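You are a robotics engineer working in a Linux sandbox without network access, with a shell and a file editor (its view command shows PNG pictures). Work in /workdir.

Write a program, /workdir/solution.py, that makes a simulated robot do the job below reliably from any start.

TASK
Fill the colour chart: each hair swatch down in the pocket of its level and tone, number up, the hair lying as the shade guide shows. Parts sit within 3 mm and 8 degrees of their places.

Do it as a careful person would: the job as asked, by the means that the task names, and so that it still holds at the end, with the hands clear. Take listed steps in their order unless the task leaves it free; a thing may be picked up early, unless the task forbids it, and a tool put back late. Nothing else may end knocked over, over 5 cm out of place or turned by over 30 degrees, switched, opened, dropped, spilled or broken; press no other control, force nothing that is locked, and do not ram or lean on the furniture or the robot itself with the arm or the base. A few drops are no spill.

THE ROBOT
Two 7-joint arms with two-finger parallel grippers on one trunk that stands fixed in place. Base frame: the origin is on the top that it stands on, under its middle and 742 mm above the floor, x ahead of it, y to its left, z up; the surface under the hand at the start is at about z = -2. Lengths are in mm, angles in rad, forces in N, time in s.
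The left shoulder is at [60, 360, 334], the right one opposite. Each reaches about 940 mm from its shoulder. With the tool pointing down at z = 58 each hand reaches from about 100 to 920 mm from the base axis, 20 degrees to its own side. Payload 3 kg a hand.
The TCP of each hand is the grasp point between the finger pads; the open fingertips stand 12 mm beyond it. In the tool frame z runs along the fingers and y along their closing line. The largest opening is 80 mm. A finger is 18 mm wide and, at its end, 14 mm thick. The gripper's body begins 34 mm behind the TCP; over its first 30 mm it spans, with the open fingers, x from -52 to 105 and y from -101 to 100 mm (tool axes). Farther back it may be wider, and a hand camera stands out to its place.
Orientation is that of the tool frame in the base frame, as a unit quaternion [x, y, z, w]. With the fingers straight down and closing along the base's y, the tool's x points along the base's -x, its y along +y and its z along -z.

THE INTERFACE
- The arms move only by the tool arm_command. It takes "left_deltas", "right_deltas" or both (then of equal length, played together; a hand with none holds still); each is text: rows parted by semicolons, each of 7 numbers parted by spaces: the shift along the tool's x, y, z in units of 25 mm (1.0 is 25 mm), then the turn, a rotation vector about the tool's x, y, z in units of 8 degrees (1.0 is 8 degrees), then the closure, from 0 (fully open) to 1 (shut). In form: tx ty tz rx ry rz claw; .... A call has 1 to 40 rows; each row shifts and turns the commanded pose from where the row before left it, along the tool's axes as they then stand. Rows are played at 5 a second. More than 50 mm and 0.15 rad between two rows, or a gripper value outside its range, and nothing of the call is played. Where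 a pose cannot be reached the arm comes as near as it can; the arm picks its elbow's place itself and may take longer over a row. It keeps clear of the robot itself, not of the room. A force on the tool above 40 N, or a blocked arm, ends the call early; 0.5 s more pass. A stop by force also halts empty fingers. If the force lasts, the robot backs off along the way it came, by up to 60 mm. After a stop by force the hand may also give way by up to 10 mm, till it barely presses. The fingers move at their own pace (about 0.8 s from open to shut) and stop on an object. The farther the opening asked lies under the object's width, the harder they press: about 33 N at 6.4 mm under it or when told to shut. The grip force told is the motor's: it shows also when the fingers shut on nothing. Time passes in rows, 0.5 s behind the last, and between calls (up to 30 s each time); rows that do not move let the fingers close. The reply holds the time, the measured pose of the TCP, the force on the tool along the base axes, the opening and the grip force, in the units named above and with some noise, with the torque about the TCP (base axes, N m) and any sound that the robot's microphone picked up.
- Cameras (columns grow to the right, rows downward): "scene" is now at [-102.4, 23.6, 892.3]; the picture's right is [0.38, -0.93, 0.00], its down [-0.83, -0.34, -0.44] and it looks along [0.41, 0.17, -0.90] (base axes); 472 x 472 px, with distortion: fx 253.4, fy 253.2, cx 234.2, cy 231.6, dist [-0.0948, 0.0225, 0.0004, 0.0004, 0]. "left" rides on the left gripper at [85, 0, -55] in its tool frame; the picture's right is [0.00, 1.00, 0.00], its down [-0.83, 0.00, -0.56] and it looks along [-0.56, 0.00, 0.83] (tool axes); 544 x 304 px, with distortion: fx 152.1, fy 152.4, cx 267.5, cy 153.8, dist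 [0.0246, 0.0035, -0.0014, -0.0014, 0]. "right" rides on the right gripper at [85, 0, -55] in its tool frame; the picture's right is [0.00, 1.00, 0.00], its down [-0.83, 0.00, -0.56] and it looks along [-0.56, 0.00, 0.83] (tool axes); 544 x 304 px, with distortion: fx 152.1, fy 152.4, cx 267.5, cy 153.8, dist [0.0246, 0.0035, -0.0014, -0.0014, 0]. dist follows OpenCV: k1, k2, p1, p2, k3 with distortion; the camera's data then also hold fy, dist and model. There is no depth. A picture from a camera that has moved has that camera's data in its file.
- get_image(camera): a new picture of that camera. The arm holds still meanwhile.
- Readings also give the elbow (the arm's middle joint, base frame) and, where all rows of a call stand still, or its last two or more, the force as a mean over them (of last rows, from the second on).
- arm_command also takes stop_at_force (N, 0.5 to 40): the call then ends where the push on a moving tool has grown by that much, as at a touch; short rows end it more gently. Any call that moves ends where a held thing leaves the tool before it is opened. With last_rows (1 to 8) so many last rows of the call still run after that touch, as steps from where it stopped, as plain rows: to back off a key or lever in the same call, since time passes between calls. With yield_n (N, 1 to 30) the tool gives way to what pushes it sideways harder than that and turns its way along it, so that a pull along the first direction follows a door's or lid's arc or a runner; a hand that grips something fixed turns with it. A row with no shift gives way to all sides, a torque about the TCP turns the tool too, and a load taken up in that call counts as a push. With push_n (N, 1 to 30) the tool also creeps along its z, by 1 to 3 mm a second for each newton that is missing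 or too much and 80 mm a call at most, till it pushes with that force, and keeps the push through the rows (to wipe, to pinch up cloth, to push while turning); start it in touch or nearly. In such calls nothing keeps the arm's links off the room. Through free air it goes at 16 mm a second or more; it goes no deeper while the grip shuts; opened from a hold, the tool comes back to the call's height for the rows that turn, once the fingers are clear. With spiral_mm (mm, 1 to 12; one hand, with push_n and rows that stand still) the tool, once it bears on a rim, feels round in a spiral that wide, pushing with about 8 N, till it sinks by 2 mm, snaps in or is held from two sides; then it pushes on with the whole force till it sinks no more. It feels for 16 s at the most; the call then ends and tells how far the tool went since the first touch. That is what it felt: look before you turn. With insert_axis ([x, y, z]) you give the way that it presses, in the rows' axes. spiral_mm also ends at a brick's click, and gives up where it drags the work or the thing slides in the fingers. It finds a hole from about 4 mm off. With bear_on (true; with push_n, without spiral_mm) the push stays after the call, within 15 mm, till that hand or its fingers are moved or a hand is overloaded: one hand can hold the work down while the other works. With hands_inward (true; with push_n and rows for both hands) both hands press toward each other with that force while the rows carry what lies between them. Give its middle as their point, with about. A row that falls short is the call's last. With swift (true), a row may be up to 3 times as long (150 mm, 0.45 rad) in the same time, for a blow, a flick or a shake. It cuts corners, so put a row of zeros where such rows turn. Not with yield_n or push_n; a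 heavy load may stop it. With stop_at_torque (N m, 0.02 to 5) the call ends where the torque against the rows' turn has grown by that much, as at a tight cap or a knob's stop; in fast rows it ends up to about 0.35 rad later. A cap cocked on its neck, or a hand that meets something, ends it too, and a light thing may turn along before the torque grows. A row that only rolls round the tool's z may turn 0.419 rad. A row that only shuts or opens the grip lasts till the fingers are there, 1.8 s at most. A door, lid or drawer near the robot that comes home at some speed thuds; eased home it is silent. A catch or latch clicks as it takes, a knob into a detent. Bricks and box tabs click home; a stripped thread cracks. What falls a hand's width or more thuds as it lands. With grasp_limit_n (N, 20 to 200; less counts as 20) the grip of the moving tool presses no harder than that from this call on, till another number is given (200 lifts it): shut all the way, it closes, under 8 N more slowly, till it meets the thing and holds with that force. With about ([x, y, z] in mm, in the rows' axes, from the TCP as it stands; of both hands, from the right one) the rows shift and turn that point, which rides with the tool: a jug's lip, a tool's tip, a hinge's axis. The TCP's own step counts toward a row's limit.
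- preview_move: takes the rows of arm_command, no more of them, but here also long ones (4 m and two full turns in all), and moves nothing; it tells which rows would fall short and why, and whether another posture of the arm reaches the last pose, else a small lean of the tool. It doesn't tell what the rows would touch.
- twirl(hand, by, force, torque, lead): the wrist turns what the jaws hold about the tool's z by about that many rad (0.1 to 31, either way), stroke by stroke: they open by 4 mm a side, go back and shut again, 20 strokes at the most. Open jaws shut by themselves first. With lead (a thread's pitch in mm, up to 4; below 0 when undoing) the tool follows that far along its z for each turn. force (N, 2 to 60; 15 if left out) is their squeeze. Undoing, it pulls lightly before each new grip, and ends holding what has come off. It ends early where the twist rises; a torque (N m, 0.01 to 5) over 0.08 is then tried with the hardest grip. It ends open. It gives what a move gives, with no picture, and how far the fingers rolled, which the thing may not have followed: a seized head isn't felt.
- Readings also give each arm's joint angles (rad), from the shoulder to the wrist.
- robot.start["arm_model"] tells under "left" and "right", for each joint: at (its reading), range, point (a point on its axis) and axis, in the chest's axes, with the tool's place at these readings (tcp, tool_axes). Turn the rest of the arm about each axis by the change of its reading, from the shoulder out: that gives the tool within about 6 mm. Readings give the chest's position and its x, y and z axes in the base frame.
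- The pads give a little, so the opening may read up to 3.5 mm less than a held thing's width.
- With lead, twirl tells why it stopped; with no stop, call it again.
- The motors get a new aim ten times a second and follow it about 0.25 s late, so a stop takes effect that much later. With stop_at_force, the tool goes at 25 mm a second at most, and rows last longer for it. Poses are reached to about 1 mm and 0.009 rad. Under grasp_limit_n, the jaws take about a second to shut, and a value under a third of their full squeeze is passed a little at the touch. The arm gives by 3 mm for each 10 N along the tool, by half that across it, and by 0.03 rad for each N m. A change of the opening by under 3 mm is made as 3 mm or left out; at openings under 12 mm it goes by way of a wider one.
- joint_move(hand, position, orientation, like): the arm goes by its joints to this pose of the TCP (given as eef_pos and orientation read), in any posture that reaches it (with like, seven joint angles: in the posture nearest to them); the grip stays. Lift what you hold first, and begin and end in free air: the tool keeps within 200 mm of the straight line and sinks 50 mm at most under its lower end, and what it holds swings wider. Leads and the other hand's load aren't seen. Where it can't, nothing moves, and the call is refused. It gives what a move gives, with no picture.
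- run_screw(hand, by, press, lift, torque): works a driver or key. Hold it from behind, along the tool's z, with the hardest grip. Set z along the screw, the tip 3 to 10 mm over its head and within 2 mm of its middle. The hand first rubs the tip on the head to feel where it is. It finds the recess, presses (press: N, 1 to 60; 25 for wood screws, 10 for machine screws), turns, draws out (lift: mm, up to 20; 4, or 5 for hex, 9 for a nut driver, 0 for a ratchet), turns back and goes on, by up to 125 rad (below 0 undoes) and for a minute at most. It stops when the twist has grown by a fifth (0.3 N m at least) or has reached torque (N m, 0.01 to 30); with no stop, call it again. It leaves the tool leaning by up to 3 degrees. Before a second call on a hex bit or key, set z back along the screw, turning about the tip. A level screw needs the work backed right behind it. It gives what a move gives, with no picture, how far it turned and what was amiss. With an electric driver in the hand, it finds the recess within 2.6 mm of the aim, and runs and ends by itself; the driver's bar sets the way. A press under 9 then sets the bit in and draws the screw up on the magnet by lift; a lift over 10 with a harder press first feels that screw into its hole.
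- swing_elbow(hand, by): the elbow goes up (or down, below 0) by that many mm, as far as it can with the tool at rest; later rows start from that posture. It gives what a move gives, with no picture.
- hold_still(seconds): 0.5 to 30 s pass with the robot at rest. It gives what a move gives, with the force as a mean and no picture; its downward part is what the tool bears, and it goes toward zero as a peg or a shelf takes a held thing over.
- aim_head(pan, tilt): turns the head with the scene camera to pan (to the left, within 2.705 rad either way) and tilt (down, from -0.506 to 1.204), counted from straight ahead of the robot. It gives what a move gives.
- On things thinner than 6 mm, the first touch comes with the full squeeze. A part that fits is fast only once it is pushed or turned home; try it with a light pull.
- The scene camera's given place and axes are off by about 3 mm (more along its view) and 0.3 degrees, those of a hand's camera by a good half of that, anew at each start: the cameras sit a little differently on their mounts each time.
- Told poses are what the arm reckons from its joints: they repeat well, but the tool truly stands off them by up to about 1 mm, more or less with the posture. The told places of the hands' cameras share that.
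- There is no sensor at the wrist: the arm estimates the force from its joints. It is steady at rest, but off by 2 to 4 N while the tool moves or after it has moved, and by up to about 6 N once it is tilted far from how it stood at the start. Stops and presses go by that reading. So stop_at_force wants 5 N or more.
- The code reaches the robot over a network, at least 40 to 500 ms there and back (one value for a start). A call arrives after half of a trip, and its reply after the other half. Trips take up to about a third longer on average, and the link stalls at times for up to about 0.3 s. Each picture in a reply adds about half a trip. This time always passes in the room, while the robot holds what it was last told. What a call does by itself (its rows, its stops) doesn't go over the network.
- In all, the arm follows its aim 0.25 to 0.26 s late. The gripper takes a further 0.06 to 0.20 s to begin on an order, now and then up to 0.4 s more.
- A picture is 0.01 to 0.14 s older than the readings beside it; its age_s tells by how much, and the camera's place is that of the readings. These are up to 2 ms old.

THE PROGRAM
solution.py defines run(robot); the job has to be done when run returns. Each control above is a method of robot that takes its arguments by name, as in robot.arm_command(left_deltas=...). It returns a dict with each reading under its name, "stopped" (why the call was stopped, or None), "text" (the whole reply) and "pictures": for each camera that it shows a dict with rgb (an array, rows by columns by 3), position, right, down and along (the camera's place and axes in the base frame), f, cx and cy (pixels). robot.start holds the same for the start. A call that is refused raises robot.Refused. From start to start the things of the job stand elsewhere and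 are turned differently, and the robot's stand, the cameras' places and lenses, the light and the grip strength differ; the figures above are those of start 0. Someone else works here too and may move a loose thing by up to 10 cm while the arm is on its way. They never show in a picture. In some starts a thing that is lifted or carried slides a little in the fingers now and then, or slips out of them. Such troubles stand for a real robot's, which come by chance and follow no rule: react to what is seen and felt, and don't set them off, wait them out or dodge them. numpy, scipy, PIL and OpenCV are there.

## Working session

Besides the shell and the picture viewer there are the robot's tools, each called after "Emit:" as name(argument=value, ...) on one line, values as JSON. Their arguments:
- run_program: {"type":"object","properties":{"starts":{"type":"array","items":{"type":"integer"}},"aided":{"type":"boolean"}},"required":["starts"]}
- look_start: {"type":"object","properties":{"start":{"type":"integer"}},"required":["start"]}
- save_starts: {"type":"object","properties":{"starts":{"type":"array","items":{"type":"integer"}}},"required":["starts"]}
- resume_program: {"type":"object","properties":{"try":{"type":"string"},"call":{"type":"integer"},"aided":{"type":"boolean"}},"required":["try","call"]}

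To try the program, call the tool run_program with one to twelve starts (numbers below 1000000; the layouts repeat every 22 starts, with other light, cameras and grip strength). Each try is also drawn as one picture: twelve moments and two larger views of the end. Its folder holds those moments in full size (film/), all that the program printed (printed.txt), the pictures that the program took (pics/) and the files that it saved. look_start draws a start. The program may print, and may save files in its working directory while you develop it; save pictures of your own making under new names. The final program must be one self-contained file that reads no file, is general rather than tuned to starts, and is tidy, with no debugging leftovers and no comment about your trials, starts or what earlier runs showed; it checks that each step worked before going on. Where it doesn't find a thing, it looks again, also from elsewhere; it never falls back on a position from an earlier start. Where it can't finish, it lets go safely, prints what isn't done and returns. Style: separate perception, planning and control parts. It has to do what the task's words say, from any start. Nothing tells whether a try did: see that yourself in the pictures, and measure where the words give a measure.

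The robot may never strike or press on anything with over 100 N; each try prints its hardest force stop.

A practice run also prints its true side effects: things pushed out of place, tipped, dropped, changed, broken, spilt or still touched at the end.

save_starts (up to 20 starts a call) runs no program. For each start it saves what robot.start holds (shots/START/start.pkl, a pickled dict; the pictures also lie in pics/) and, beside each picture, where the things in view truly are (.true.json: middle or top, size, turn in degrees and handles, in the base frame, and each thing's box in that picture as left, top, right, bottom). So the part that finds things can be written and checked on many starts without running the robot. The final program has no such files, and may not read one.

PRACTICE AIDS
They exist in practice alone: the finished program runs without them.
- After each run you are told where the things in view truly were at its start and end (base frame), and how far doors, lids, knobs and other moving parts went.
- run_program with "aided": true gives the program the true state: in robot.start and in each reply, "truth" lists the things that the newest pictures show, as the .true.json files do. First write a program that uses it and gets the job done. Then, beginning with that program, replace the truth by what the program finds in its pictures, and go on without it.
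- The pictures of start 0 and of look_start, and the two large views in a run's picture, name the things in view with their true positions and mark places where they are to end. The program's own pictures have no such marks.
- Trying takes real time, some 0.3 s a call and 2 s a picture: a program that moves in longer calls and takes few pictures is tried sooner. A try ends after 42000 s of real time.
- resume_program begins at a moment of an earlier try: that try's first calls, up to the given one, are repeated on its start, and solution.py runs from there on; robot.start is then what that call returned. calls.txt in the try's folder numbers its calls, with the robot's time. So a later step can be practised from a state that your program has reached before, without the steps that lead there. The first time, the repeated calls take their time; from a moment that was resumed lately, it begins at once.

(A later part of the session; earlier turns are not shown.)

```bash
cd /workdir/dev; cat src/c_planning.py
```

```text
# ----------------------------------------------------------------------------
# Planning
# ----------------------------------------------------------------------------

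LIFT = 42.0
ROW_LENGTH, ROW_TURN = 36.0, 0.14
RELEASE_GAP = 8.0
EASY, RELAY_COST, DRAG_COST, FAILURE_COST, CHANGE_COST = 4.0, 2.0, 3.0, 2.5, 1.5
MOST_STRAY = 130.0
JOINT_MARGIN = 0.06
ROBOT_MARGIN = 16.0
GUIDE_MARGIN = 9.0
BODY_MARGIN = 4.0
FINGER_MARGIN = 1.0
SEAT_SPACE = ((-14, -50, -5), (14, 10, 60))
HAND_BOXES = (
    ((-22, -102, -115), (22, 102, -33)),
    ((77, -16, -78), (107, 16, -46)),
    ((20, -6, -97), (80, 6, -62)),
    ((-55, -17, -79), (-22, 17, -41)),
)


def pointing_down(heading, lean=(0, 0, 0)):
    """Tool orientation with the camera side toward a heading, then leaned about the base axes."""
    return pose_of(turn=lean) @ level_pose(0, 0, 0, heading) @ pose_of(turn=(np.pi, 0, 0))


def heading_and_lean(tools):
    axis = np.cross(-UP, tools[..., :3, 2])
    lean = unit(axis) * np.arctan2(length(axis), -tools[..., 2, 2])[..., None]
    upright = pose_of(turn=-lean) @ tools
    return np.arctan2(upright[..., 1, 0], upright[..., 0, 0]), lean


def finger_boxes(opening):
    boxes = []
    for side in (-1, 1):
        for half, near, far, z0, z1 in ((9, 0, 14, -6, FINGERTIP), (10, 4, 21, -18, -6), (11, 10, 27, -34, -18)):
            y0, y1 = sorted((side * (opening / 2 + near), side * (opening / 2 + far)))
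            boxes.append(((-half, y0, z0), (half, y1, z1)))
    return boxes


class Arm:
    """Kinematics of one arm, and balls that cover its links."""

    def __init__(self, model, chest):
        self.zero = np.array(model["at"])
        self.low, self.high = np.array(model["range"]).T + np.array([[JOINT_MARGIN], [-JOINT_MARGIN]])
        self.points = transform(chest, model["point"])
        self.axes = unit(np.array(model["axis"]) @ chest[:3, :3].T)
        turn = Rotation.from_matrix(np.array(model["tool_axes"]).T).as_rotvec()
        self.tool_at_zero = chest @ pose_of(model["tcp"], turn)
        self.shoulder = self.points[0]
        self.sense = np.sign(self.axes[0, 2])
        self.twists = np.zeros((7, 4, 4))
        self.twists[:, :3, :3] = np.cross(np.eye(3), self.axes[:, None])
        self.twists[:, :3, 3] = np.cross(self.points, self.axes)
        self.links, self.centres, self.radii = (np.array(column) for column in zip(*self.link_balls()))
        foot = [(0, 0, z, 79) for z in range(15, 300, 30)] + [(-85, 0, 20, 62), (-45, -25, 5, 57), (-45, 25, 5, 57)]
        self.foot = np.array(foot) + (*self.shoulder[:2], 0, 0)

    def link_balls(self):
        _, shoulder, upper, elbow, wrist, _, flange = self.points
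        forearm = self.sense * self.axes[4]
        aside = self.sense * self.axes[5]
        back = -self.tool_at_zero[:3, 2]
        balls = [(1, shoulder + d * self.axes[1], 60) for d in (-70, 0, 70)]
        balls += [(1, shoulder + share * (upper - shoulder), 60) for share in (0.3, 0.55, 0.8)]
        balls += [(3, elbow + d * self.axes[3], 60) for d in (-55, 55)]
        balls += [(4, wrist - d * forearm, 58) for d in (330, 270, 210)]
        balls += [(4, wrist - d * forearm + 75 * aside, 40) for d in (140, 70)]
        balls += [(4, wrist + d * aside, 55) for d in (0, 75)]
        balls += [(5, flange + d * back, 48) for d in (40, 70, 105, 145)]
        return balls

    def motions(self, joints):
        """How each link has moved from the model's posture, for a stack of postures."""
        angles = (joints - self.zero)[..., None, None]
        steps = np.eye(4) + np.sin(angles) * self.twists + (1 - np.cos(angles)) * (self.twists @ self.twists)
        return np.stack(list(itertools.accumulate(np.moveaxis(steps, -3, 0), np.matmul)), -3)

    def tool(self, joints):
        return self.motions(joints)[..., -1, :, :] @ self.tool_at_zero

    def balls(self, joints):
        return transform(self.motions(joints)[..., self.links, :, :], self.centres[:, None])[..., 0, :]

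    def hull(self, joints):
        """Balls (x, y, z, radius) round the links and the gripper."""
        gripper = transform(self.tool(joints), [(0, -65, -70), (0, 65, -70), (65, 0, -70), (0, 0, -35)])
        return np.vstack([with_radius(self.balls(joints), self.radii), with_radius(gripper, 55)])

    def bearing(self, tools):
        reach = place_of(tools) - self.shoulder
        return np.arctan2(reach[..., 1], reach[..., 0])

    def wound_heading(self, tool, joints):
        """The tool's heading, counted on through the turns that the last joint has made."""
        expected = self.bearing(tool) + np.pi - self.sense * joints[6]
        return expected + wrapped(heading_and_lean(tool)[0] - expected)

    def solve(self, tools, headings=None):
        """Postures with the elbow up for a stack of tool poses, and which of them reach."""
        bearing = self.bearing(tools)
        joints = np.tile([0, 0.3, 0, 2.2, 0, np.pi - 2.5, 0], (len(tools), 1))
        joints[:, 0] = self.sense * bearing
        if headings is None:
            middle = (self.low[6] + self.high[6]) / 2
            joints[:, 6] = middle + wrapped(self.sense * (bearing + np.pi - heading_and_lean(tools)[0]) - middle)
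        else:
            joints[:, 6] = self.sense * (bearing + np.pi - headings)
        for pull in [0.4] * 16 + [0.0] * 8:
            joints, error = self.approach(joints, tools, pull)
        return joints, error < 0.004

    def approach(self, joints, tools, pull=0.0):
        """One least-squares step toward the tool poses, with a pull toward the usual posture."""
        scale = 300.0
        motions = self.motions(joints)
        now = motions[:, -1] @ self.tool_at_zero
        turn = Rotation.from_matrix(tools[:, :3, :3] @ now[:, :3, :3].transpose(0, 2, 1)).as_rotvec()
        error = np.hstack([(place_of(tools) - place_of(now)) / scale, turn])
        axes = (motions[..., :3, :3] @ self.axes[..., None])[..., 0]
        levers = place_of(now)[:, None] - transform(motions, self.points[:, None])[:, :, 0]
        columns = np.concatenate([np.cross(axes, levers) / scale, axes], -1)
        jacobian = columns.transpose(0, 2, 1)
        wish = -pull * joints * (0, 0, 1, 0, 0.5, 0, 0)
        wish += 2 * pull * (np.clip(joints, self.low + 0.15, self.high - 0.15) - joints)
        missing = error[..., None] - jacobian @ wish[..., None]
        step = wish + (columns @ np.linalg.solve(jacobian @ columns + 1e-3 * np.eye(6), missing))[..., 0]
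        return np.clip(joints + step / np.maximum(1, length(step) / 0.6)[:, None], self.low, self.high), length(error)

    def track(self, joints, tools):
        """The postures along a path when the joints move as little as they can, as the robot's do."""
        postures = [joints[None]]
        for tool in np.repeat(tools, 2, 0):
            postures.append(self.approach(postures[-1], tool[None])[0])
        return np.vstack(postures[2::2])

    def strain(self, joints):
        """How awkward postures are: 0 for an easy one."""
        near_limit = np.maximum(0, 0.25 - np.minimum(joints - self.low, self.high - joints)).sum(-1)
        stretched = np.maximum(0, 1.0 - joints[..., 3])
        return 4 * near_limit + 2 * stretched + 0.7 * abs(joints[..., 2]) + 0.4 * abs(joints[..., 4])

    def rest_poses(self):
        """High over the arm's own side, out of the other arm's way and of the scene camera's view."""
        bearings = self.sense * np.arange(-0.1, 0.9, 0.1)
        return moved(level_pose(0, 0, 0, bearings) @ moved(pointing_down(np.pi), (310, 0, 160)), self.shoulder)


def swatch_points():
    block = grid((-10, 0, 10), (-8, 0, 8), (0, BLOCK_HEIGHT))
    hair = [(side * half, y, z) for side in (-1, 0, 1) for half, y, z in ((8.5, -18, 13), (10.5, -28, 12), (12, -38, 10), (12.5, -48, 6))]
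    return np.vstack([block, hair])


SWATCH_POINTS = swatch_points()
RIM_POINTS = grid((-14, 0, 14), (-12, 0, 12), [RIM_HEIGHT - FINGER_MARGIN])
POST_BALLS = np.array([(20 - 0.2 * max(z, 100), 0, z, 25) for z in range(60, 900, 20)])
POST_FOOT = np.array([(48 * np.cos(a), 48 * np.sin(a), z, 15) for a in np.arange(-2, 2.1, 0.25) for z in (10, 40)])


def with_radius(points, radius):
    return np.column_stack([points, np.broadcast_to(radius, len(points))])


class Room:
    """What one arm has to keep clear of."""

    def __init__(self, arm, other_arm, other_joints, scene, swatches):
        chart, guide = scene.chart, scene.guide
        self.arm, self.table, self.chart, self.guide = arm, scene.table, chart, guide
        self.robot = np.vstack([POST_BALLS, other_arm.foot, other_arm.hull(other_joints)]) + (0, 0, 0, ROBOT_MARGIN)
        self.own_foot = arm.foot + (0, 0, 0, ROBOT_MARGIN)
        slope = np.linspace(0, 1, 24)[:, None] * (0, GUIDE_DEPTH, GUIDE_HEIGHT)
        half = np.array([GUIDE_WIDTH / 2, 0, 0])
        edges = np.vstack([slope - half, slope + half, slope[-1] + np.linspace(-1, 1, 30)[:, None] * half])
        low = [transform(pose, SWATCH_POINTS) for pose in swatches]
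        low += [transform(chart.pocket(shade), RIM_POINTS) for shade in SHADES]
        self.things = np.vstack([with_radius(transform(guide, edges), GUIDE_MARGIN), with_radius(np.vstack(low), 0), POST_FOOT])

    def tall_distance(self, points):
        """Distance from the shade guide and the walls."""
        x, y, z = np.moveaxis(transform(inverse(self.guide), points), -1, 0)
        face = (z * GUIDE_DEPTH - y * GUIDE_HEIGHT) / np.hypot(GUIDE_DEPTH, GUIDE_HEIGHT)
        guide = np.maximum.reduce([face, abs(x) - GUIDE_WIDTH / 2, z - GUIDE_HEIGHT]) - GUIDE_MARGIN
        return np.minimum(guide, self.table.wall_distance(points))

    def fixture_distance(self, points):
        on_chart = transform(inverse(self.chart.pose), points)
        return np.minimum.reduce([box_distance(on_chart, BOARD_BOX), box_distance(on_chart, TABS_BOX), self.tall_distance(points)])

    def surface_distance(self, points):
        return np.minimum(self.fixture_distance(points), points[..., 2] - self.chart.table + FINGER_MARGIN)

    def ground_slack(self, swatches):
        """Free table round swatches that lie at these poses."""
        points = transform(swatches, SWATCH_POINTS * (1, 1, 0) + UP)
        low = self.things[self.things[:, 2] < self.chart.table + 30]
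        things = (length(points[..., None, :2] - low[:, :2]) - low[:, 3]).min(-1)
        edge = self.table.edge_distance(points) - 40
        return np.minimum.reduce([things, self.fixture_distance(points), edge]).min(-1)

    def box_slack(self, frames, boxes, balls, reach):
        """Least gap between boxes that ride on the frames and the room."""
        places = place_of(frames)
        balls = balls[box_distance(balls[:, :3], (places.min(0), places.max(0))) < reach + balls[:, 3]]
        local = transform(inverse(frames), balls[:, :3])
        gaps = [(box_distance(local, box) - balls[:, 3]).min(-1, initial=99) for box in boxes]
        outer = np.vstack([corners(box) for box in boxes])
        return np.minimum.reduce(gaps + [self.surface_distance(transform(frames, outer)).min(-1)])

    def finger_slack(self, tools, opening):
        return self.box_slack(tools, finger_boxes(opening), self.things, 100) - FINGER_MARGIN

    def load_slack(self, swatches):
        return self.box_slack(swatches, (BLOCK_BOX, HAIR_BOX), self.things, 70) - BODY_MARGIN

    def body_slack(self, tools, joints):
        """Room to spare for the gripper's body and the arm's links."""
        arm = self.arm
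        hand = self.box_slack(tools, HAND_BOXES, np.vstack([self.things, self.robot, self.own_foot]), 190) - BODY_MARGIN
        balls = arm.balls(joints)
        upper, wrist, moving = arm.links <= 1, arm.links >= 4, slice(3, None)
        local = transform(inverse(tools), balls[:, upper])
        gaps = [box_distance(local, box) - arm.radii[upper] - ROBOT_MARGIN for box in HAND_BOXES]
        gaps += [self.tall_distance(balls[:, moving]) - arm.radii[moving] - 10]
        gaps += [(length(balls[:, moving, None] - self.robot[:, :3]) - self.robot[:, 3]).min(-1) - arm.radii[moving]]
        gaps += [(length(balls[:, wrist, None] - self.own_foot[:, :3]) - self.own_foot[:, 3]).min(-1) - arm.radii[wrist]]
        return np.minimum(hand, np.hstack(gaps).min(-1))

    def intrusion(self, tools):
        """How far the gripper comes into the space of the post's plate."""
        plate = grid(np.linspace(20, POST_PLATE[1][0], 5), np.linspace(POST_PLATE[0][1], POST_PLATE[1][1], 5), (87, 105))
        local = transform(inverse(tools), plate)
        inside = np.minimum.reduce([box_distance(local, box) for box in HAND_BOXES]) < BODY_MARGIN
        return (inside * (POST_PLATE[1][0] + 10 - plate[:, 0])).max(-1)

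    def judge(self, tools, opening):
        """Cost of standing at each tool pose: infinite where the arm can't."""
        costs = np.full(len(tools), np.inf)
        fingers = self.finger_slack(tools, opening)
        able = np.flatnonzero(fingers > 0)
        if len(able):
            joints, reached = self.arm.solve(tools[able])
            body = self.body_slack(tools[able], joints)
            cost = self.arm.strain(joints) + np.maximum(0, 15 - body) / 8 + self.intrusion(tools[able]) / 2
            costs[able] = np.where(reached & (body > 0), cost, np.inf)
        return costs


@dataclass(eq=False)
class Grasp:
    """The tool's pose in a swatch's frame, the width it meets there and the opening to come with."""

    tool: np.ndarray
    width: float
    opening: float
    cost: float


def block_grasp(heading, pitch):
    """The fingers on the two sides of the block, high enough to clear a pocket's rim."""
    height = RIM_HEIGHT + 1.5 + (FINGERTIP - 3) * np.cos(pitch) + 9 * abs(np.sin(pitch))
    tool = shift(z=height) @ pointing_down(heading) @ pose_of(turn=(0, pitch, 0)) @ shift(z=-3)
    return Grasp(tool, BLOCK_WIDTH, BLOCK_WIDTH + 12, 3 * abs(pitch) + 0.5 * (heading > 0))


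def end_grasp(heading, pitch):
    """The fingers on the two ends of the swatch, where there is no room beside it."""
    height = 1.2 + FINGERTIP * np.cos(pitch) + 9 * abs(np.sin(pitch))
    tool = shift(0, -20, 8) @ pointing_down(heading) @ pose_of(turn=(0, pitch, 0)) @ shift(z=(8 - height) / np.cos(pitch))
    return Grasp(tool, SWATCH_LENGTH, SWATCH_LENGTH + 10, 1.5 + 3 * abs(pitch))


def top_touch(heading, pitch):
    """The shut fingertips on top of the block, to draw it out of a tight place."""
    tip = shift(9 * np.sign(pitch), 0, -FINGERTIP)
    nearer = shift(-np.clip(8 * pitch, -5, 5))
    tool = shift(z=BLOCK_HEIGHT) @ pointing_down(heading) @ nearer @ pose_of(turn=(0, pitch, 0)) @ tip
    return Grasp(tool, 0, 0, 2 * abs(pitch))


GRASPS = [block_grasp(*angles[::-1]) for angles in np.radians(grid((0, -12, 12, -24, 20, -33), (-90, 90)))]
END_GRASPS = [end_grasp(*angles) for angles in np.radians(grid((0, 180), (0, -12, 12, -24, 20)))]
TOUCHES = [top_touch(*angles) for angles in np.radians(grid(range(0, 360, 15), (0, -15, 15, -26, 30, -35, 44, 55)))]


def squeezed(held, grasp):
    """A swatch's pose in the tool's frame once the closing fingers have centred and aligned it."""
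    error = held @ grasp.tool
    return pose_of(place_of(error) * (1, 0, 1), turn_between(np.eye(4), error) * (0, 1, 0)) @ inverse(grasp.tool)


def visit_costs(room, swatches, grasps, opening=None):
    """Cost of coming down with each grasp (columns) to each swatch pose (rows) and going up again."""
    tools = (np.reshape(swatches, (-1, 1, 4, 4)) @ np.array([grasp.tool for grasp in grasps])).reshape(-1, 4, 4)
    costs = room.judge(np.vstack([tools, moved(tools, LIFT * UP)]), opening or grasps[0].opening)
    return costs.reshape(2, -1, len(grasps)).max(0)


@dataclass
class Move:
    """One handling of a swatch: how it is taken and where it is left."""

    cost: float
    kind: str = None
    swatch: Swatch = None
    hand: str = None
    grasp: Grasp = None
    target: np.ndarray = None


def cheapest(moves):
    return min([Move(np.inf), *moves], key=lambda move: move.cost)


class Planner:
    """Chooses what to do next, with which hand and from where to look."""

    def __init__(self, arms, scene):
        self.arms, self.scene = arms, scene
        self.failures = collections.Counter()
        self.seating = {}
        self.rests = {hand: self.rest_pose(arm) for hand, arm in arms.items()}
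        self.rest_joints = {hand: arm.solve(self.rests[hand][None])[0][0] for hand, arm in arms.items()}

    def rest_pose(self, arm):
        poses = arm.rest_poses()
        return poses[np.minimum(self.scene.table.wall_distance(place_of(poses)), 125).argmax()]

    def room(self, hand, without=None, other_joints=None, also=()):
        other = other_hand(hand)
        swatches = [swatch.pose for swatch in self.scene.swatches if swatch is not without] + list(also)
        joints = self.rest_joints[other] if other_joints is None else other_joints
        return Room(self.arms[hand], self.arms[other], joints, self.scene, swatches)

    def seating_costs(self, hand, swatch):
        if (hand, swatch.shade) not in self.seating:
            chart = self.scene.chart
            room = self.room(hand, swatch, also=[chart.pocket(shade) for shade in SHADES if shade != swatch.shade])
            costs = visit_costs(room, chart.pocket(swatch.shade), GRASPS, BLOCK_WIDTH + RELEASE_GAP)
            self.seating[hand, swatch.shade] = costs[0]
        return self.seating[hand, swatch.shade]

    def taking_costs(self, hand, swatch, poses, grasps):
        own = [grasp.cost + FAILURE_COST * self.failures[swatch.shade, hand, grasp] for grasp in grasps]
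        return visit_costs(self.room(hand, swatch), poses, grasps) + own

    def note_failure(self, move):
        """Make that way of taking the swatch dearer, and the ways like it."""
        for grasp in GRASPS + END_GRASPS + TOUCHES:
            if grasp.width == move.grasp.width:
                likeness = np.exp(-(length(turn_between(grasp.tool, move.grasp.tool)) / 0.4) ** 2)
                self.failures[move.swatch.shade, move.hand, grasp] += 0.8 * likeness + 0.2

    def onward_costs(self, swatch, poses, count=len(GRASPS)):
        """Cost of getting a swatch from each of these poses into its pocket."""
        costs = []
        for hand in HANDS:
            seating = np.minimum(self.seating_costs(hand, swatch)[:count], 2 * RELAY_COST)
            costs.append((self.taking_costs(hand, swatch, poses, GRASPS[:count]) + seating).min(1))
        return np.min(costs, 0)

    def pocket_free(self, swatch):
        pocket = inverse(self.scene.chart.pocket(swatch.shade))
        others = [other for other in self.scene.swatches if other is not swatch]
        return all(box_distance(transform(pocket @ other.pose, SWATCH_POINTS), SEAT_SPACE).min() > 0 for other in others)

    def insertion(self, hand, swatch):
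        costs = self.taking_costs(hand, swatch, swatch.pose, GRASPS)[0] + self.seating_costs(hand, swatch)
        return Move(costs.min(), "insert", swatch, hand, GRASPS[costs.argmin()], self.scene.chart.pocket(swatch.shade))

    def free_places(self, room, near, count=24):
        """Swatch poses on bare table, the nearest first."""
        chart = self.scene.chart
        points = transform(chart.pose, grid(span(440, 40), span(320, 40), [0]))
        places = []
        for point in sorted(points, key=lambda point: length(point - near) + 0.5 * length(point - place_of(chart.pose))):
            poses = level_pose(*point, np.arange(8) * np.pi / 4) @ shift(y=20)
            if room.ground_slack(poses[:1]) > 20:
                places.append(poses[room.ground_slack(poses) > 20])
                if len(places) == count:
                    break
        return np.vstack(places)

    def lay_downs(self, hand, swatch, grasp, near):
        """Moves that leave a held swatch where one of the hands can take it on, the best first."""
        room = self.room(hand, swatch)
        places = self.free_places(room, near)
        costs = visit_costs(room, places, [grasp])[:, 0] + np.minimum(self.onward_costs(swatch, places, 2), 40)
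        costs += length(place_of(places) - near) / 500
        return [Move(costs[i], "relay", swatch, hand, grasp, places[i]) for i in np.argsort(costs) if np.isfinite(costs[i])]

    def relay(self, hand, swatch, grasps):
        """Take the swatch as it can be taken, and put it down where it is easier to handle."""
        taking = self.taking_costs(hand, swatch, swatch.pose, grasps)[0]
        if np.isinf(taking.min()):
            return Move(np.inf)
        move = cheapest(self.lay_downs(hand, swatch, grasps[taking.argmin()], place_of(swatch.pose)))
        move.cost += taking.min() + RELAY_COST
        return move

    def drag(self, hand, swatch):
        """Draw the swatch along a free lane to where it can be taken."""
        room = self.room(hand, swatch)
        least = min(5.0, room.ground_slack(swatch.pose[None])[0] - 1)
        lanes = []
        for heading in yaw_of(room.chart.pose) + np.arange(16) * np.pi / 8:
            lane = moved(swatch.pose, np.arange(10, 210, 10)[:, None] * (np.cos(heading), np.sin(heading), 0))
            lanes.append(lane[np.minimum.accumulate(room.ground_slack(lane)) > least][2::3])
        touching = self.taking_costs(hand, swatch, swatch.pose, TOUCHES)[0]
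        best = np.argsort(touching)[:5]
        moves = []
        for lane in filter(len, lanes if np.isfinite(touching.min()) else ()):
            way = np.maximum.accumulate(visit_costs(room, lane, [TOUCHES[i] for i in best]))
            halfway = 30 - length(place_of(lane) - place_of(room.chart.pose)) / 30
            onward = np.minimum(self.onward_costs(swatch, lane), halfway) + 0.25 * np.arange(len(lane))
            costs = (way + touching[best]) / 2 + onward[:, None] + DRAG_COST
            stop, touch = np.unravel_index(costs.argmin(), costs.shape)
            moves.append(Move(costs.min(), "drag", swatch, hand, TOUCHES[best[touch]], lane[stop]))
        return cheapest(moves)

    def next_move(self, swatches, active):
        """The easy swatches go first, which makes room round the hard ones."""
        moves = [self.insertion(hand, swatch) for hand in HANDS for swatch in swatches if self.pocket_free(swatch)]
        easy = [move for move in moves if move.cost < EASY]
        if easy:
            return min(easy, key=lambda move: move.cost + CHANGE_COST * (move.hand != active))
        for hand, swatch in itertools.product(HANDS, swatches):
            moves += [self.relay(hand, swatch, GRASPS), self.relay(hand, swatch, END_GRASPS), self.drag(hand, swatch)]
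        return cheapest(moves)

    def stands_over(self, move):
        """Where to look from before taking a swatch: the camera over it if there is room, then the fingers."""
        hover = moved(move.swatch.pose @ move.grasp.tool, LIFT * UP)
        aside = (place_of(move.swatch.pose) - transform(hover, [CAMERA_PLACE])[0]) * (1, 1, 0)
        way = moved(hover, np.linspace(0, 0.9, 7)[:, None] * aside)
        costs = self.room(move.hand).judge(way, move.grasp.opening)
        clear = way[np.maximum.accumulate(costs) < costs[0] + 1]
        return [clear[-1], hover] if len(clear) > 2 and length(aside) > 30 else [hover]

    def chart_outlooks(self):
        """Tool poses from which a hand camera sees the whole chart with its headings."""
        places = [(-20, -65, 180), (-20, -30, 205), (-40, -90, 160), (10, -50, 230)]
        return [self.scene.chart.pose @ moved(pointing_down(-np.pi / 2), place) for place in places]

    def outlooks(self, point, height, tools, earlier=()):
        """Hands and tool poses from which to look at a point, the best first.

        tools are where the hands are now; the direction is to differ from those of earlier views.
        """
        sideways = (0, -height - 40, height + 40) if earlier else (0,)
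        heading, pitch, ahead, aside, far = grid(np.arange(12) * np.pi / 6, span(0.6, 0.3), (65, 20), sideways, (1, 1.4)).T
        poses = moved(pointing_down(heading), point) @ pose_of(turn=pitch[:, None] * (0, 1, 0))
        poses = poses @ pose_of(-np.column_stack([ahead, aside, height * far]))
        directions = unit(transform(poses, [CAMERA_PLACE])[:, 0] - point)
        poor = 4 * (1 - directions[:, 2]) + 2 * (far - 1) + abs(pitch)
        for view in earlier:
            poor += 6 * np.exp(-(length(directions - unit(place_of(view.pose) - point)) / 0.7) ** 2)
        poor[place_of(poses)[:, 2] < point[2] + LIFT] = np.inf
        choices = []
        for hand, tool in tools.items():
            way = length(place_of(poses) - place_of(tool)) / 400 + abs(wrapped(heading - heading_and_lean(tool)[0])) / 3
            costs = self.room(hand).judge(poses, FULL_OPENING) + poor + way
            choices += [(costs[i], hand, poses[i]) for i in np.argsort(costs)[:3] if np.isfinite(costs[i])]
        return [choice[1:] for choice in sorted(choices, key=lambda choice: choice[0])]


def tools_at(states):
    """Tool poses from rows of x, y, z, wound heading and the leans about x and y."""
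    lean = np.concatenate([states[..., 4:], np.zeros_like(states[..., :1])], -1)
    return moved(pointing_down(states[..., 3], lean), states[..., :3])


def state_of(arm, tool, joints):
    return np.r_[place_of(tool), arm.wound_heading(tool, joints), heading_and_lean(tool)[1][:2]]


def rows_needed(change):
    return np.hypot(length(change[..., :3]) / ROW_LENGTH, 1.1 * length(change[..., 3:]) / ROW_TURN)


def states_between(start, goal, density=1):
    return np.linspace(start, goal, int(density * rows_needed(goal - start)) + 2)[1:]


def via_states(start, goal, count=40):
    """States that a detour may pass: near its two ends and scattered between them."""
    random = np.random.default_rng(0)
    shares = np.r_[np.zeros((count, 6)), np.ones((count, 6)), random.random((2 * count, 2)).repeat(3, 1)]
    states = start + shares * (goal - start)
    spread = random.uniform(40, 260, (len(states), 1))
    states[:, :3] += spread * random.uniform((-1, -1, -0.5), (1, 1, 1), (len(states), 3))
    states[:, 2] = np.maximum(states[:, 2], min(start[2], goal[2]))
    states[2 * count:, 4:] = 0
    return states


def routes(room, tool, joints, goal_tool, opening, held=None):
    """Clear ways to a tool pose, as stacks of poses and of their usual postures, the shortest first."""
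    arm = room.arm
    ends = np.array([state_of(arm, tool, joints), state_of(arm, goal_tool, arm.solve(goal_tool[None])[0][0])])

    def slacks(states):
        tools = tools_at(states)
        postures, reached = arm.solve(tools, states[:, 3])
        gaps = [reached - 0.5, room.finger_slack(tools, opening) - 12, room.body_slack(tools, postures) - 4, -room.intrusion(tools)]
        return np.array(gaps + ([] if held is None else [room.load_slack(tools @ held)]))

    allowed = np.minimum(slacks(ends).min(1, keepdims=True), 0) - 0.3
    nodes = np.vstack([ends, via_states(*ends)])
    nodes = nodes[(slacks(nodes) > allowed).all(0)]
    costs = rows_needed(nodes[:, None] - nodes) + 1

    @functools.cache
    def clear(a, b):
        return (slacks(states_between(nodes[a], nodes[b], 2)) > allowed).all()

    for _ in range(400):
        distances, towards_goal = dijkstra(costs, indices=1, return_predecessors=True)
        if np.isinf(distances[0]):
            return
        path = [0]
        while path[-1] != 1:
            path.append(towards_goal[path[-1]])
        legs = list(zip(path, path[1:]))
        blocked = next((leg for leg in legs if not clear(*leg)), None)
        if blocked is None:
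            states = np.vstack([ends[:1]] + [states_between(nodes[a], nodes[b]) for a, b in legs])
            yield tools_at(states), arm.solve(tools_at(states), states[:, 3])[0]
            blocked = max(legs, key=lambda leg: costs[leg])
        costs[blocked] = costs[blocked[::-1]] = 0
        for node in set(blocked) - {0, 1}:
            costs[node] *= 1.15
            costs[:, node] *= 1.15


def safe_stretch(room, joints, tools, postures):
    """Index of the last pose of a route before the elbow, left to itself, strays too far from its usual place."""
    tracked = room.arm.track(joints, tools)
    stray = length(room.arm.balls(tracked) - room.arm.balls(postures)).max(1)
    safe = (room.body_slack(tools, tracked) > np.minimum(room.body_slack(tools, postures) - 3, 5)) & (stray < MOST_STRAY)
    return int(np.cumprod(safe[1:]).sum())
```

```bash
cd /workdir/dev; cat src/d_control.py src/e_job.py
```

```text
# ----------------------------------------------------------------------------
# Control
# ----------------------------------------------------------------------------

MOST_ROWS = 40
TOUCH_FORCE = 8.0
SEATING_FORCE = 12.0
SEAT_TOLERANCE = 1.5
DRAG_PRESS = 2.0


class Setback(Exception):
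    """A step didn't turn out as it should."""


class Hand:
    """One arm with its gripper and its camera."""

    def __init__(self, robot, name, readings):
        self.robot, self.name, self.readings = robot, name, readings
        self.aim = self.tool
        self.opening = FULL_OPENING
        self.mount, self.blur = np.eye(4), 0.8

    def reading(self, key):
        return np.array(self.readings[f"{self.name}_{key}"], float)

    @property
    def tool(self):
        return pose_of(self.reading("eef_pos"), Rotation.from_quat(self.reading("orientation")).as_rotvec())

    @property
    def joints(self):
        return self.reading("joint angles")

    @property
    def width(self):
        return float(self.reading("gripper_width"))

    def look(self):
        view = View(self.robot.get_image(camera=self.name)["pictures"][self.name], self.mount, self.blur)
        view.hide_gripper(self.tool, self.width)
        return view

    def deltas(self, poses):
        rows = []
        for before, after in zip([self.aim, *poses], poses):
            row = (*place_of(inverse(before) @ after) / 25, *np.degrees(turn_between(before, after)) / 8, 1 - self.opening / FULL_OPENING)
            rows.append(" ".join(f"{value:.5f}" for value in row))
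        return {f"{self.name}_deltas": "; ".join(rows)}

    def can_follow(self, poses):
        some = np.unique(np.linspace(0, len(poses) - 1, MOST_ROWS).round().astype(int))
        return "fall short" not in self.robot.preview_move(**self.deltas(poses[some]))["text"]

    def follow(self, poses, **options):
        """Move through the poses, one to a row; tells whether nothing stopped the arm."""
        for first in range(0, len(poses), MOST_ROWS):
            part = poses[first:first + MOST_ROWS]
            self.readings.update(self.robot.arm_command(**self.deltas(part), **options))
            if self.readings["stopped"] or "out of reach" in self.readings["text"]:
                self.aim = self.tool
                return False
            self.aim = part[-1]
        return True

    def travel(self, poses):
        """Follow a route through free air, where the measured pose also tells of the commanded one."""
        arrived = self.follow(poses)
        error = place_of(self.tool) - place_of(self.aim)
        self.aim = moved(self.aim, 0.6 * error) @ pose_of(turn=0.3 * turn_between(self.aim, self.tool))
        return arrived

    def move(self, goal, step=5.0, force=TOUCH_FORCE):
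        """Go in a straight line, but stop at a touch."""
        return self.follow(straight_line(self.aim, goal, step), stop_at_force=force)

    def descend(self, goal, last):
        """Come straight down on a pose, in short rows over the last mm; tells whether nothing was met."""
        above = moved(goal, last * UP)
        return self.follow(np.vstack([straight_line(self.aim, above, 5), straight_line(above, goal, 2.5)]), stop_at_force=TOUCH_FORCE)

    def touch_down(self, goal, doubt):
        """Come down until something bears the tool, within the doubt of the goal's height."""
        return not self.descend(moved(goal, -(doubt + 3) * UP), 2 * doubt + 4) and self.height_over(goal) < doubt

    def height_over(self, pose):
        return self.tool[2, 3] - pose[2, 3]

    def seat(self, goal):
        """Lower the held block into its pocket, feeling for it if need be; tells whether it went in."""
        above = moved(goal, (RIM_HEIGHT + 2) * UP)
        if self.descend(above, 4):
            self.settle(above)
            self.move(moved(self.aim, -(self.height_over(goal) + 3) * UP), 1.6, SEATING_FORCE)
        seated = self.height_over(goal) < SEAT_TOLERANCE
        if not seated and self.height_over(goal) < 2 * RIM_HEIGHT and self.holds(BLOCK_WIDTH):
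            self.follow([self.aim] * 2, push_n=TOUCH_FORCE, spiral_mm=4, insert_axis=(-self.aim[2, :3]).tolist())
            self.aim = self.tool
            seated = "it sank" in str(self.readings["stopped"]) and self.height_over(goal) < RIM_HEIGHT
        return seated and self.holds(BLOCK_WIDTH)

    def draw_along(self, way):
        """Press lightly on what the fingertips touch and take it along."""
        self.follow([moved(self.aim, -DRAG_PRESS * UP)])
        self.move(moved(self.aim, way), force=SEATING_FORCE)

    def holds(self, width):
        return abs(self.width - width + 0.8) < 2

    def rise(self, height):
        return self.follow(straight_line(self.aim, moved(self.aim, height * UP), 12))

    def settle(self, goal):
        """Take out what is left between the measured pose and the goal."""
        for _ in range(3):
            error = place_of(goal) - place_of(self.tool)
            if length(error[:2]) < 0.35:
                break
            self.move(moved(self.aim, error))

    def grip(self, opening, limit=200):
        self.opening = opening
        self.follow([self.aim], grasp_limit_n=limit)

    def take_posture(self, joints):
        """Swing the arm into a posture, with the tool staying where it is."""
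        if abs(self.joints - joints).max() > 0.1:
            position, orientation = self.reading("eef_pos").tolist(), self.reading("orientation").tolist()
            with contextlib.suppress(self.robot.Refused):
                self.readings.update(self.robot.joint_move(
                    hand=self.name, position=position, orientation=orientation, like=joints.tolist()))
                self.aim = self.tool


# ----------------------------------------------------------------------------
# The job
# ----------------------------------------------------------------------------

MOST_ROUNDS = 4
MOST_HANDLINGS = 12
CLOSE_LOOK, WIDE_LOOK = 65.0, 160.0


class Job:
    """Finds the chart and the swatches and puts them in one by one, checking each step."""

    def __init__(self, robot):
        self.robot = robot
        readings = dict(robot.start)
        chest = pose_of(readings["chest position"], Rotation.from_matrix(np.transpose(readings["chest axes"])).as_rotvec())
        self.arms = {name: Arm(readings["arm_model"][name], chest) for name in HANDS}
        self.hands = {name: Hand(robot, name, readings) for name in HANDS}
        self.scene = self.planner = None
        self.active = None
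        self.held = None
        self.handlings = collections.Counter()

    # Getting about

    def go(self, name, goal, beyond=()):
        """Take a hand to a pose by a clear route, provided that it can go on to the poses beyond."""
        if self.active not in (None, name):
            self.park()
        hand = self.hands[name]
        room = self.planner.room(name, other_joints=self.hands[other_hand(name)].joints)
        ways = routes(room, hand.tool, hand.joints, goal, max(hand.width, hand.opening), self.held)
        for route, postures in itertools.islice(ways, 3):
            tools = np.array([*route, *beyond])
            postures = np.vstack([postures[:-1], room.arm.solve(tools[len(route) - 1:])[0]])
            self.mind_elbow(hand, room, tools, postures)
            if hand.can_follow(tools[1:]):
                break
        else:
            raise Setback("there is no clear way")
        self.active = name
        while len(tools) > len(beyond) + 1:
            count = np.clip(safe_stretch(room, hand.joints, tools, postures), 1, len(tools) - len(beyond) - 1)
            if not hand.travel(tools[1:count + 1]):
                raise Setback("the arm was stopped on its way")
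            tools, postures = tools[count:], postures[count:]
            self.mind_elbow(hand, room, tools, postures)

    @staticmethod
    def mind_elbow(hand, room, tools, postures):
        if safe_stretch(room, hand.joints, tools, postures) < len(tools) - 1:
            hand.take_posture(postures[0])

    def park(self, name=None):
        """Bring a hand, by default the working one, to its rest."""
        name = name or self.active
        if name is not None:
            self.go(name, self.planner.rests[name])
            self.hands[name].take_posture(self.planner.rest_joints[name])
            self.active = None

    # Looking

    def picture(self, name):
        view = self.hands[name].look() if name in HANDS else View(self.robot.get_image(camera=name)["pictures"][name])
        view.hide_balls(POST_BALLS)
        for hand, arm in self.arms.items():
            view.hide_balls(np.vstack([arm.hull(self.hands[hand].joints) + (0, 0, 0, 10), arm.foot]))
        return view

    def overviews(self):
        yield View(self.robot.start["pictures"]["scene"])
        for pan in (0.0, 0.5, -0.5):
            self.robot.aim_head(pan=pan, tilt=1.1)
            yield self.picture("scene")

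    def take_in(self, view):
        """Find the table, the chart and its guide in an overview; tells whether they show."""
        pose = self.scene.chart.pose if self.scene else find_chart_outline(view)
        guide = None if pose is None else find_guide(view, Chart(pose))
        if guide is not None:
            chart = self.scene.chart if self.scene else Chart(pose)
            self.scene = Scene(find_table(view, chart), chart, guide)
            self.planner = Planner(self.arms, self.scene)
        return guide is not None

    def find_scene(self):
        for view in self.overviews():
            self.scene = None
            if self.take_in(view):
                for name in HANDS:
                    self.park(name)
                if any([self.study_chart(name) for name in HANDS]) and self.take_in(view):
                    return
        raise Setback("the chart and its guide weren't found")

    def study_chart(self, name):
        """Locate the chart exactly, read which pocket takes which shade and learn how this hand's camera sits."""
        hand, views = self.hands[name], []
        hand.mount = np.eye(4)
        first = Hand(self.robot, name, self.robot.start)
        hand.mount = find_camera_mount([View(self.robot.start["pictures"][name]), hand.look()], [first.tool, hand.tool])
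        for tool in self.planner.chart_outlooks():
            with contextlib.suppress(Setback):
                self.go(name, tool)
                views.append(self.picture(name))
                chart = read_chart(views, self.scene.chart.pose)
                if chart is not None:
                    hand.blur = find_blur(views[-1], chart)
                    lean, chart.pose = find_camera_lean(views[-1], hand.tool, chart)
                    hand.mount = hand.mount @ lean
                    self.scene.chart = chart
                    return True
        return False

    def look_at(self, point, height=CLOSE_LOOK):
        """A picture of a place from nearby, if there is a way there, and the swatches whose numbers it shows."""
        tools = {name: hand.tool for name, hand in self.hands.items()}
        for name, tool in self.planner.outlooks(point + BLOCK_HEIGHT * UP, height, tools):
            with contextlib.suppress(Setback):
                self.go(name, tool)
                view = self.picture(name)
                return view, self.scene.note(view, point, 170)
        return None, []

    def recheck(self, swatches):
        """Look at each of these swatches again, and forget those that aren't there."""
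        while swatches:
            _, seen = self.look_at(place_of(swatches[0].pose))
            if swatches[0] not in seen:
                self.scene.forget(swatches[0])
            swatches = [swatch for swatch in swatches[1:] if swatch not in seen]

    def follow_up(self, spots):
        """While swatches are missing, look closely at the spots that no known one explains."""
        scene = self.scene
        while scene.missing():
            spots = [spot for spot in spots if not any(swatch.covers(spot) for swatch in scene.swatches)]
            if not spots:
                return
            here = place_of(self.hands[self.active].tool if self.active else scene.chart.pose)
            nearest = min(spots, key=lambda spot: length(spot - here))
            self.look_at(nearest)
            spots = [spot for spot in spots if length(spot - nearest) > 30]

    def search_near(self, point):
        """Look round a place for missing swatches; gives the wide picture, if there is one."""
        view, _ = self.look_at(point, WIDE_LOOK)
        for spots in self.scene.spots(view) if view else ():
            self.follow_up([spot for spot in spots if length(spot - point) < 250])
        return view

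    def search(self):
        """Look for missing swatches where something shows from afar, then on the chart, then where little shows."""
        scene = self.scene
        self.park()
        views = [self.picture(name) for name in ("scene", *HANDS)]
        whole, partial = (sum(spots, []) for spots in zip(*map(scene.spots, views)))
        self.follow_up(whole)
        self.follow_up(partial)
        self.follow_up(list(transform(scene.chart.pose, grid((-85, 45), (-130, -30, 70), [BOARD_HEIGHT]))))
        tried = []
        while scene.missing() and len(tried) < 8:
            tried.append(scene.least_seen(views, tried))
            views += filter(None, [self.search_near(tried[-1])])

    def confirm(self, swatch, seen):
        """Make sure that a swatch lies where it is believed to; gives the further picture that this took, if any."""
        if swatch in seen:
            return None
        view, seen = self.look_at(place_of(swatch.pose))
        if swatch not in seen:
            self.scene.forget(swatch)
            raise Setback(f"{swatch.shade} isn't where it was thought to be")
        return view

    # Handling

    def hover(self, move, beyond=()):
        """Stand over the swatch and see exactly where it lies; tells the tool pose that takes it."""
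        hand, swatch, shade = self.hands[move.hand], move.swatch, move.swatch.shade
        hand.opening = move.grasp.opening
        tool = swatch.pose @ move.grasp.tool
        views = []
        for stand in self.planner.stands_over(move):
            self.go(move.hand, stand, [moved(tool, LIFT * UP), tool, *beyond])
            view = self.picture(move.hand)
            if swatch in self.scene.note(view, place_of(swatch.pose), 30 if views else 120):
                views.append(view)
            elif legible(view, swatch.pose, 0.05):
                views = []
        if not views:
            views = [self.confirm(swatch, [])]
            self.go(move.hand, moved(tool, LIFT * UP), [tool, *beyond])
        if swatch.shade != shade:
            raise Setback(f"{shade} reads as {swatch.shade} from nearby")
        lean = 0.3 * (tilt_of(swatch.pose) > TILTED)
        swatch.pose = refine(swatch.pose, (3, 3, 1 + 10 * lean, lean, lean, 0.2), number_clues(views, shade))
        tool = swatch.pose @ move.grasp.tool
        if self.planner.room(move.hand, swatch).finger_slack(tool[None], hand.opening)[0] < -FINGER_MARGIN:
            raise Setback(f"there is no room for the fingers at {shade}")
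        return tool

    def pick(self, move):
        hand, swatch = self.hands[move.hand], move.swatch
        if not hand.descend(self.hover(move), BLOCK_HEIGHT):
            raise Setback(f"the fingers met something at {swatch.shade}")
        hand.grip(0, 200 if move.grasp.width == BLOCK_WIDTH else 20)
        if not hand.holds(move.grasp.width):
            hand.grip(max(move.grasp.opening, min(hand.width + RELEASE_GAP, FULL_OPENING)))
            raise Setback(f"the fingers missed {swatch.shade}")
        self.held = squeezed(inverse(hand.tool) @ swatch.pose, move.grasp)
        self.scene.forget(swatch)
        hand.rise(LIFT)
        self.check_hold(move)

    def check_hold(self, move):
        if not self.hands[move.hand].holds(move.grasp.width):
            raise Setback(f"{move.swatch.shade} has slipped")

    def release(self, move, pose, opening, height):
        """Let go of the held swatch, which then lies at the pose, and rise clear of it."""
        hand, swatch = self.hands[move.hand], move.swatch
        hand.grip(opening)
        self.held, swatch.pose = None, pose
        self.scene.swatches.append(swatch)
        hand.rise(height)
        self.confirm(swatch, self.scene.note(self.picture(move.hand), place_of(pose), 20))

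    def insert(self, move):
        scene, hand, shade = self.scene, self.hands[move.hand], move.swatch.shade
        self.pick(move)
        height = LIFT - BOARD_HEIGHT
        for _ in range(2):
            tool = move.target @ inverse(self.held)
            self.go(move.hand, moved(tool, height * UP), [tool])
            self.check_hold(move)
            view = self.picture(move.hand)
            self.held = find_held(view, hand.tool, self.held, shade)
            view.hide_swatch(hand.tool @ self.held)
            pocket = locate_pocket(view, scene.chart, shade, scene.filled())
            if hand.seat(pocket @ inverse(self.held)):
                self.release(move, pocket, BLOCK_WIDTH + RELEASE_GAP, height)
                return
            hand.rise(height)
            self.check_hold(move)
        raise Setback(f"{shade} doesn't go into its pocket")

    def relay(self, move):
        self.pick(move)
        self.lay_down(move)

    def lay_down(self, move):
        hand, tool = self.hands[move.hand], move.target @ inverse(self.held)
        self.go(move.hand, moved(tool, LIFT * UP), [tool])
        hand.touch_down(tool, 4)
        self.release(move, move.target, max(move.grasp.opening, hand.width + RELEASE_GAP), LIFT)

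    def drag(self, move):
        hand, swatch = self.hands[move.hand], move.swatch
        tool = self.hover(move, [move.target @ move.grasp.tool])
        if not hand.touch_down(tool, 5):
            raise Setback(f"the fingers didn't find the top of {swatch.shade}")
        hand.draw_along((place_of(move.target) - place_of(swatch.pose)) * (1, 1, 0))
        swatch.pose = moved(swatch.pose, (place_of(hand.tool) - place_of(tool)) * (1, 1, 0))
        hand.rise(LIFT)
        self.confirm(swatch, self.scene.note(self.picture(move.hand), place_of(swatch.pose), 120))

    def recover(self, move):
        """After a setback: get clear, lay down what is still held, and see how things lie now."""
        scene, hand, swatch = self.scene, self.hands[move.hand], move.swatch
        hand.rise(max(0, scene.chart.table + BLOCK_HEIGHT + LIFT - hand.aim[2, 3]))
        if self.held is not None:
            below = transform(hand.tool @ self.held, [(0, 0, 0)])
            swatch.pose = level_pose(*below[0, :2], scene.chart.floor(below)[0], 0)
            self.empty_hand(move)
        self.recheck([swatch])
        if swatch.shade in scene.missing():
            self.search_near(place_of(swatch.pose))

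    def empty_hand(self, move):
        hand = self.hands[move.hand]
        if hand.width > 3:
            for way in self.planner.lay_downs(move.hand, move.swatch, move.grasp, place_of(move.swatch.pose))[:30:3]:
                with contextlib.suppress(Setback):
                    if self.held is not None and hand.width > 3:
                        self.lay_down(way)
        self.let_go()

    def let_go(self):
        """Set down right here whatever is still held."""
        if self.held is not None and self.hands[self.active].width > 3:
            hand = self.hands[self.active]
            hand.move(moved(hand.aim, (self.scene.chart.table + FINGERTIP - hand.aim[2, 3]) * UP), 2.5)
            hand.grip(min(hand.width + RELEASE_GAP, FULL_OPENING))
            hand.rise(LIFT)
        self.held = None

    # The whole

    def survey(self):
        """Bring what is known up to date."""
        self.recheck(list(self.scene.swatches))
        if self.scene.missing():
            self.search()

    def work_off(self):
        """Handle the loose swatches for as long as there is a way to."""
        scene = self.scene
        while True:
            self.recheck(scene.doubles())
            loose = [swatch for swatch in scene.loose() if self.handlings[swatch.shade] < MOST_HANDLINGS]
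            move = self.planner.next_move([swatch for swatch in loose if swatch.shade not in scene.filled()], self.active)
            if move.kind is None:
                return
            self.handlings[move.swatch.shade] += 1
            try:
                getattr(self, move.kind)(move)
            except Setback as setback:
                print(f"Setback: {setback}.")
                self.planner.note_failure(move)
                self.recover(move)

    def fill_chart(self):
        self.find_scene()
        self.survey()
        for _ in range(MOST_ROUNDS):
            if self.undone():
                self.work_off()
                self.survey()

    def undone(self):
        return [shade for shade in SHADES if not self.scene or shade not in self.scene.filled()]


def run(robot):
    job = Job(robot)
    for step in (job.fill_chart, job.let_go, job.park):
        try:
            step()
        except (Setback, robot.Refused) as trouble:
            print(f"Stopped: {trouble}.")
    print(f"Not in their pockets: {', '.join(job.undone())}." if job.undone() else "All swatches are in their pockets.")
```

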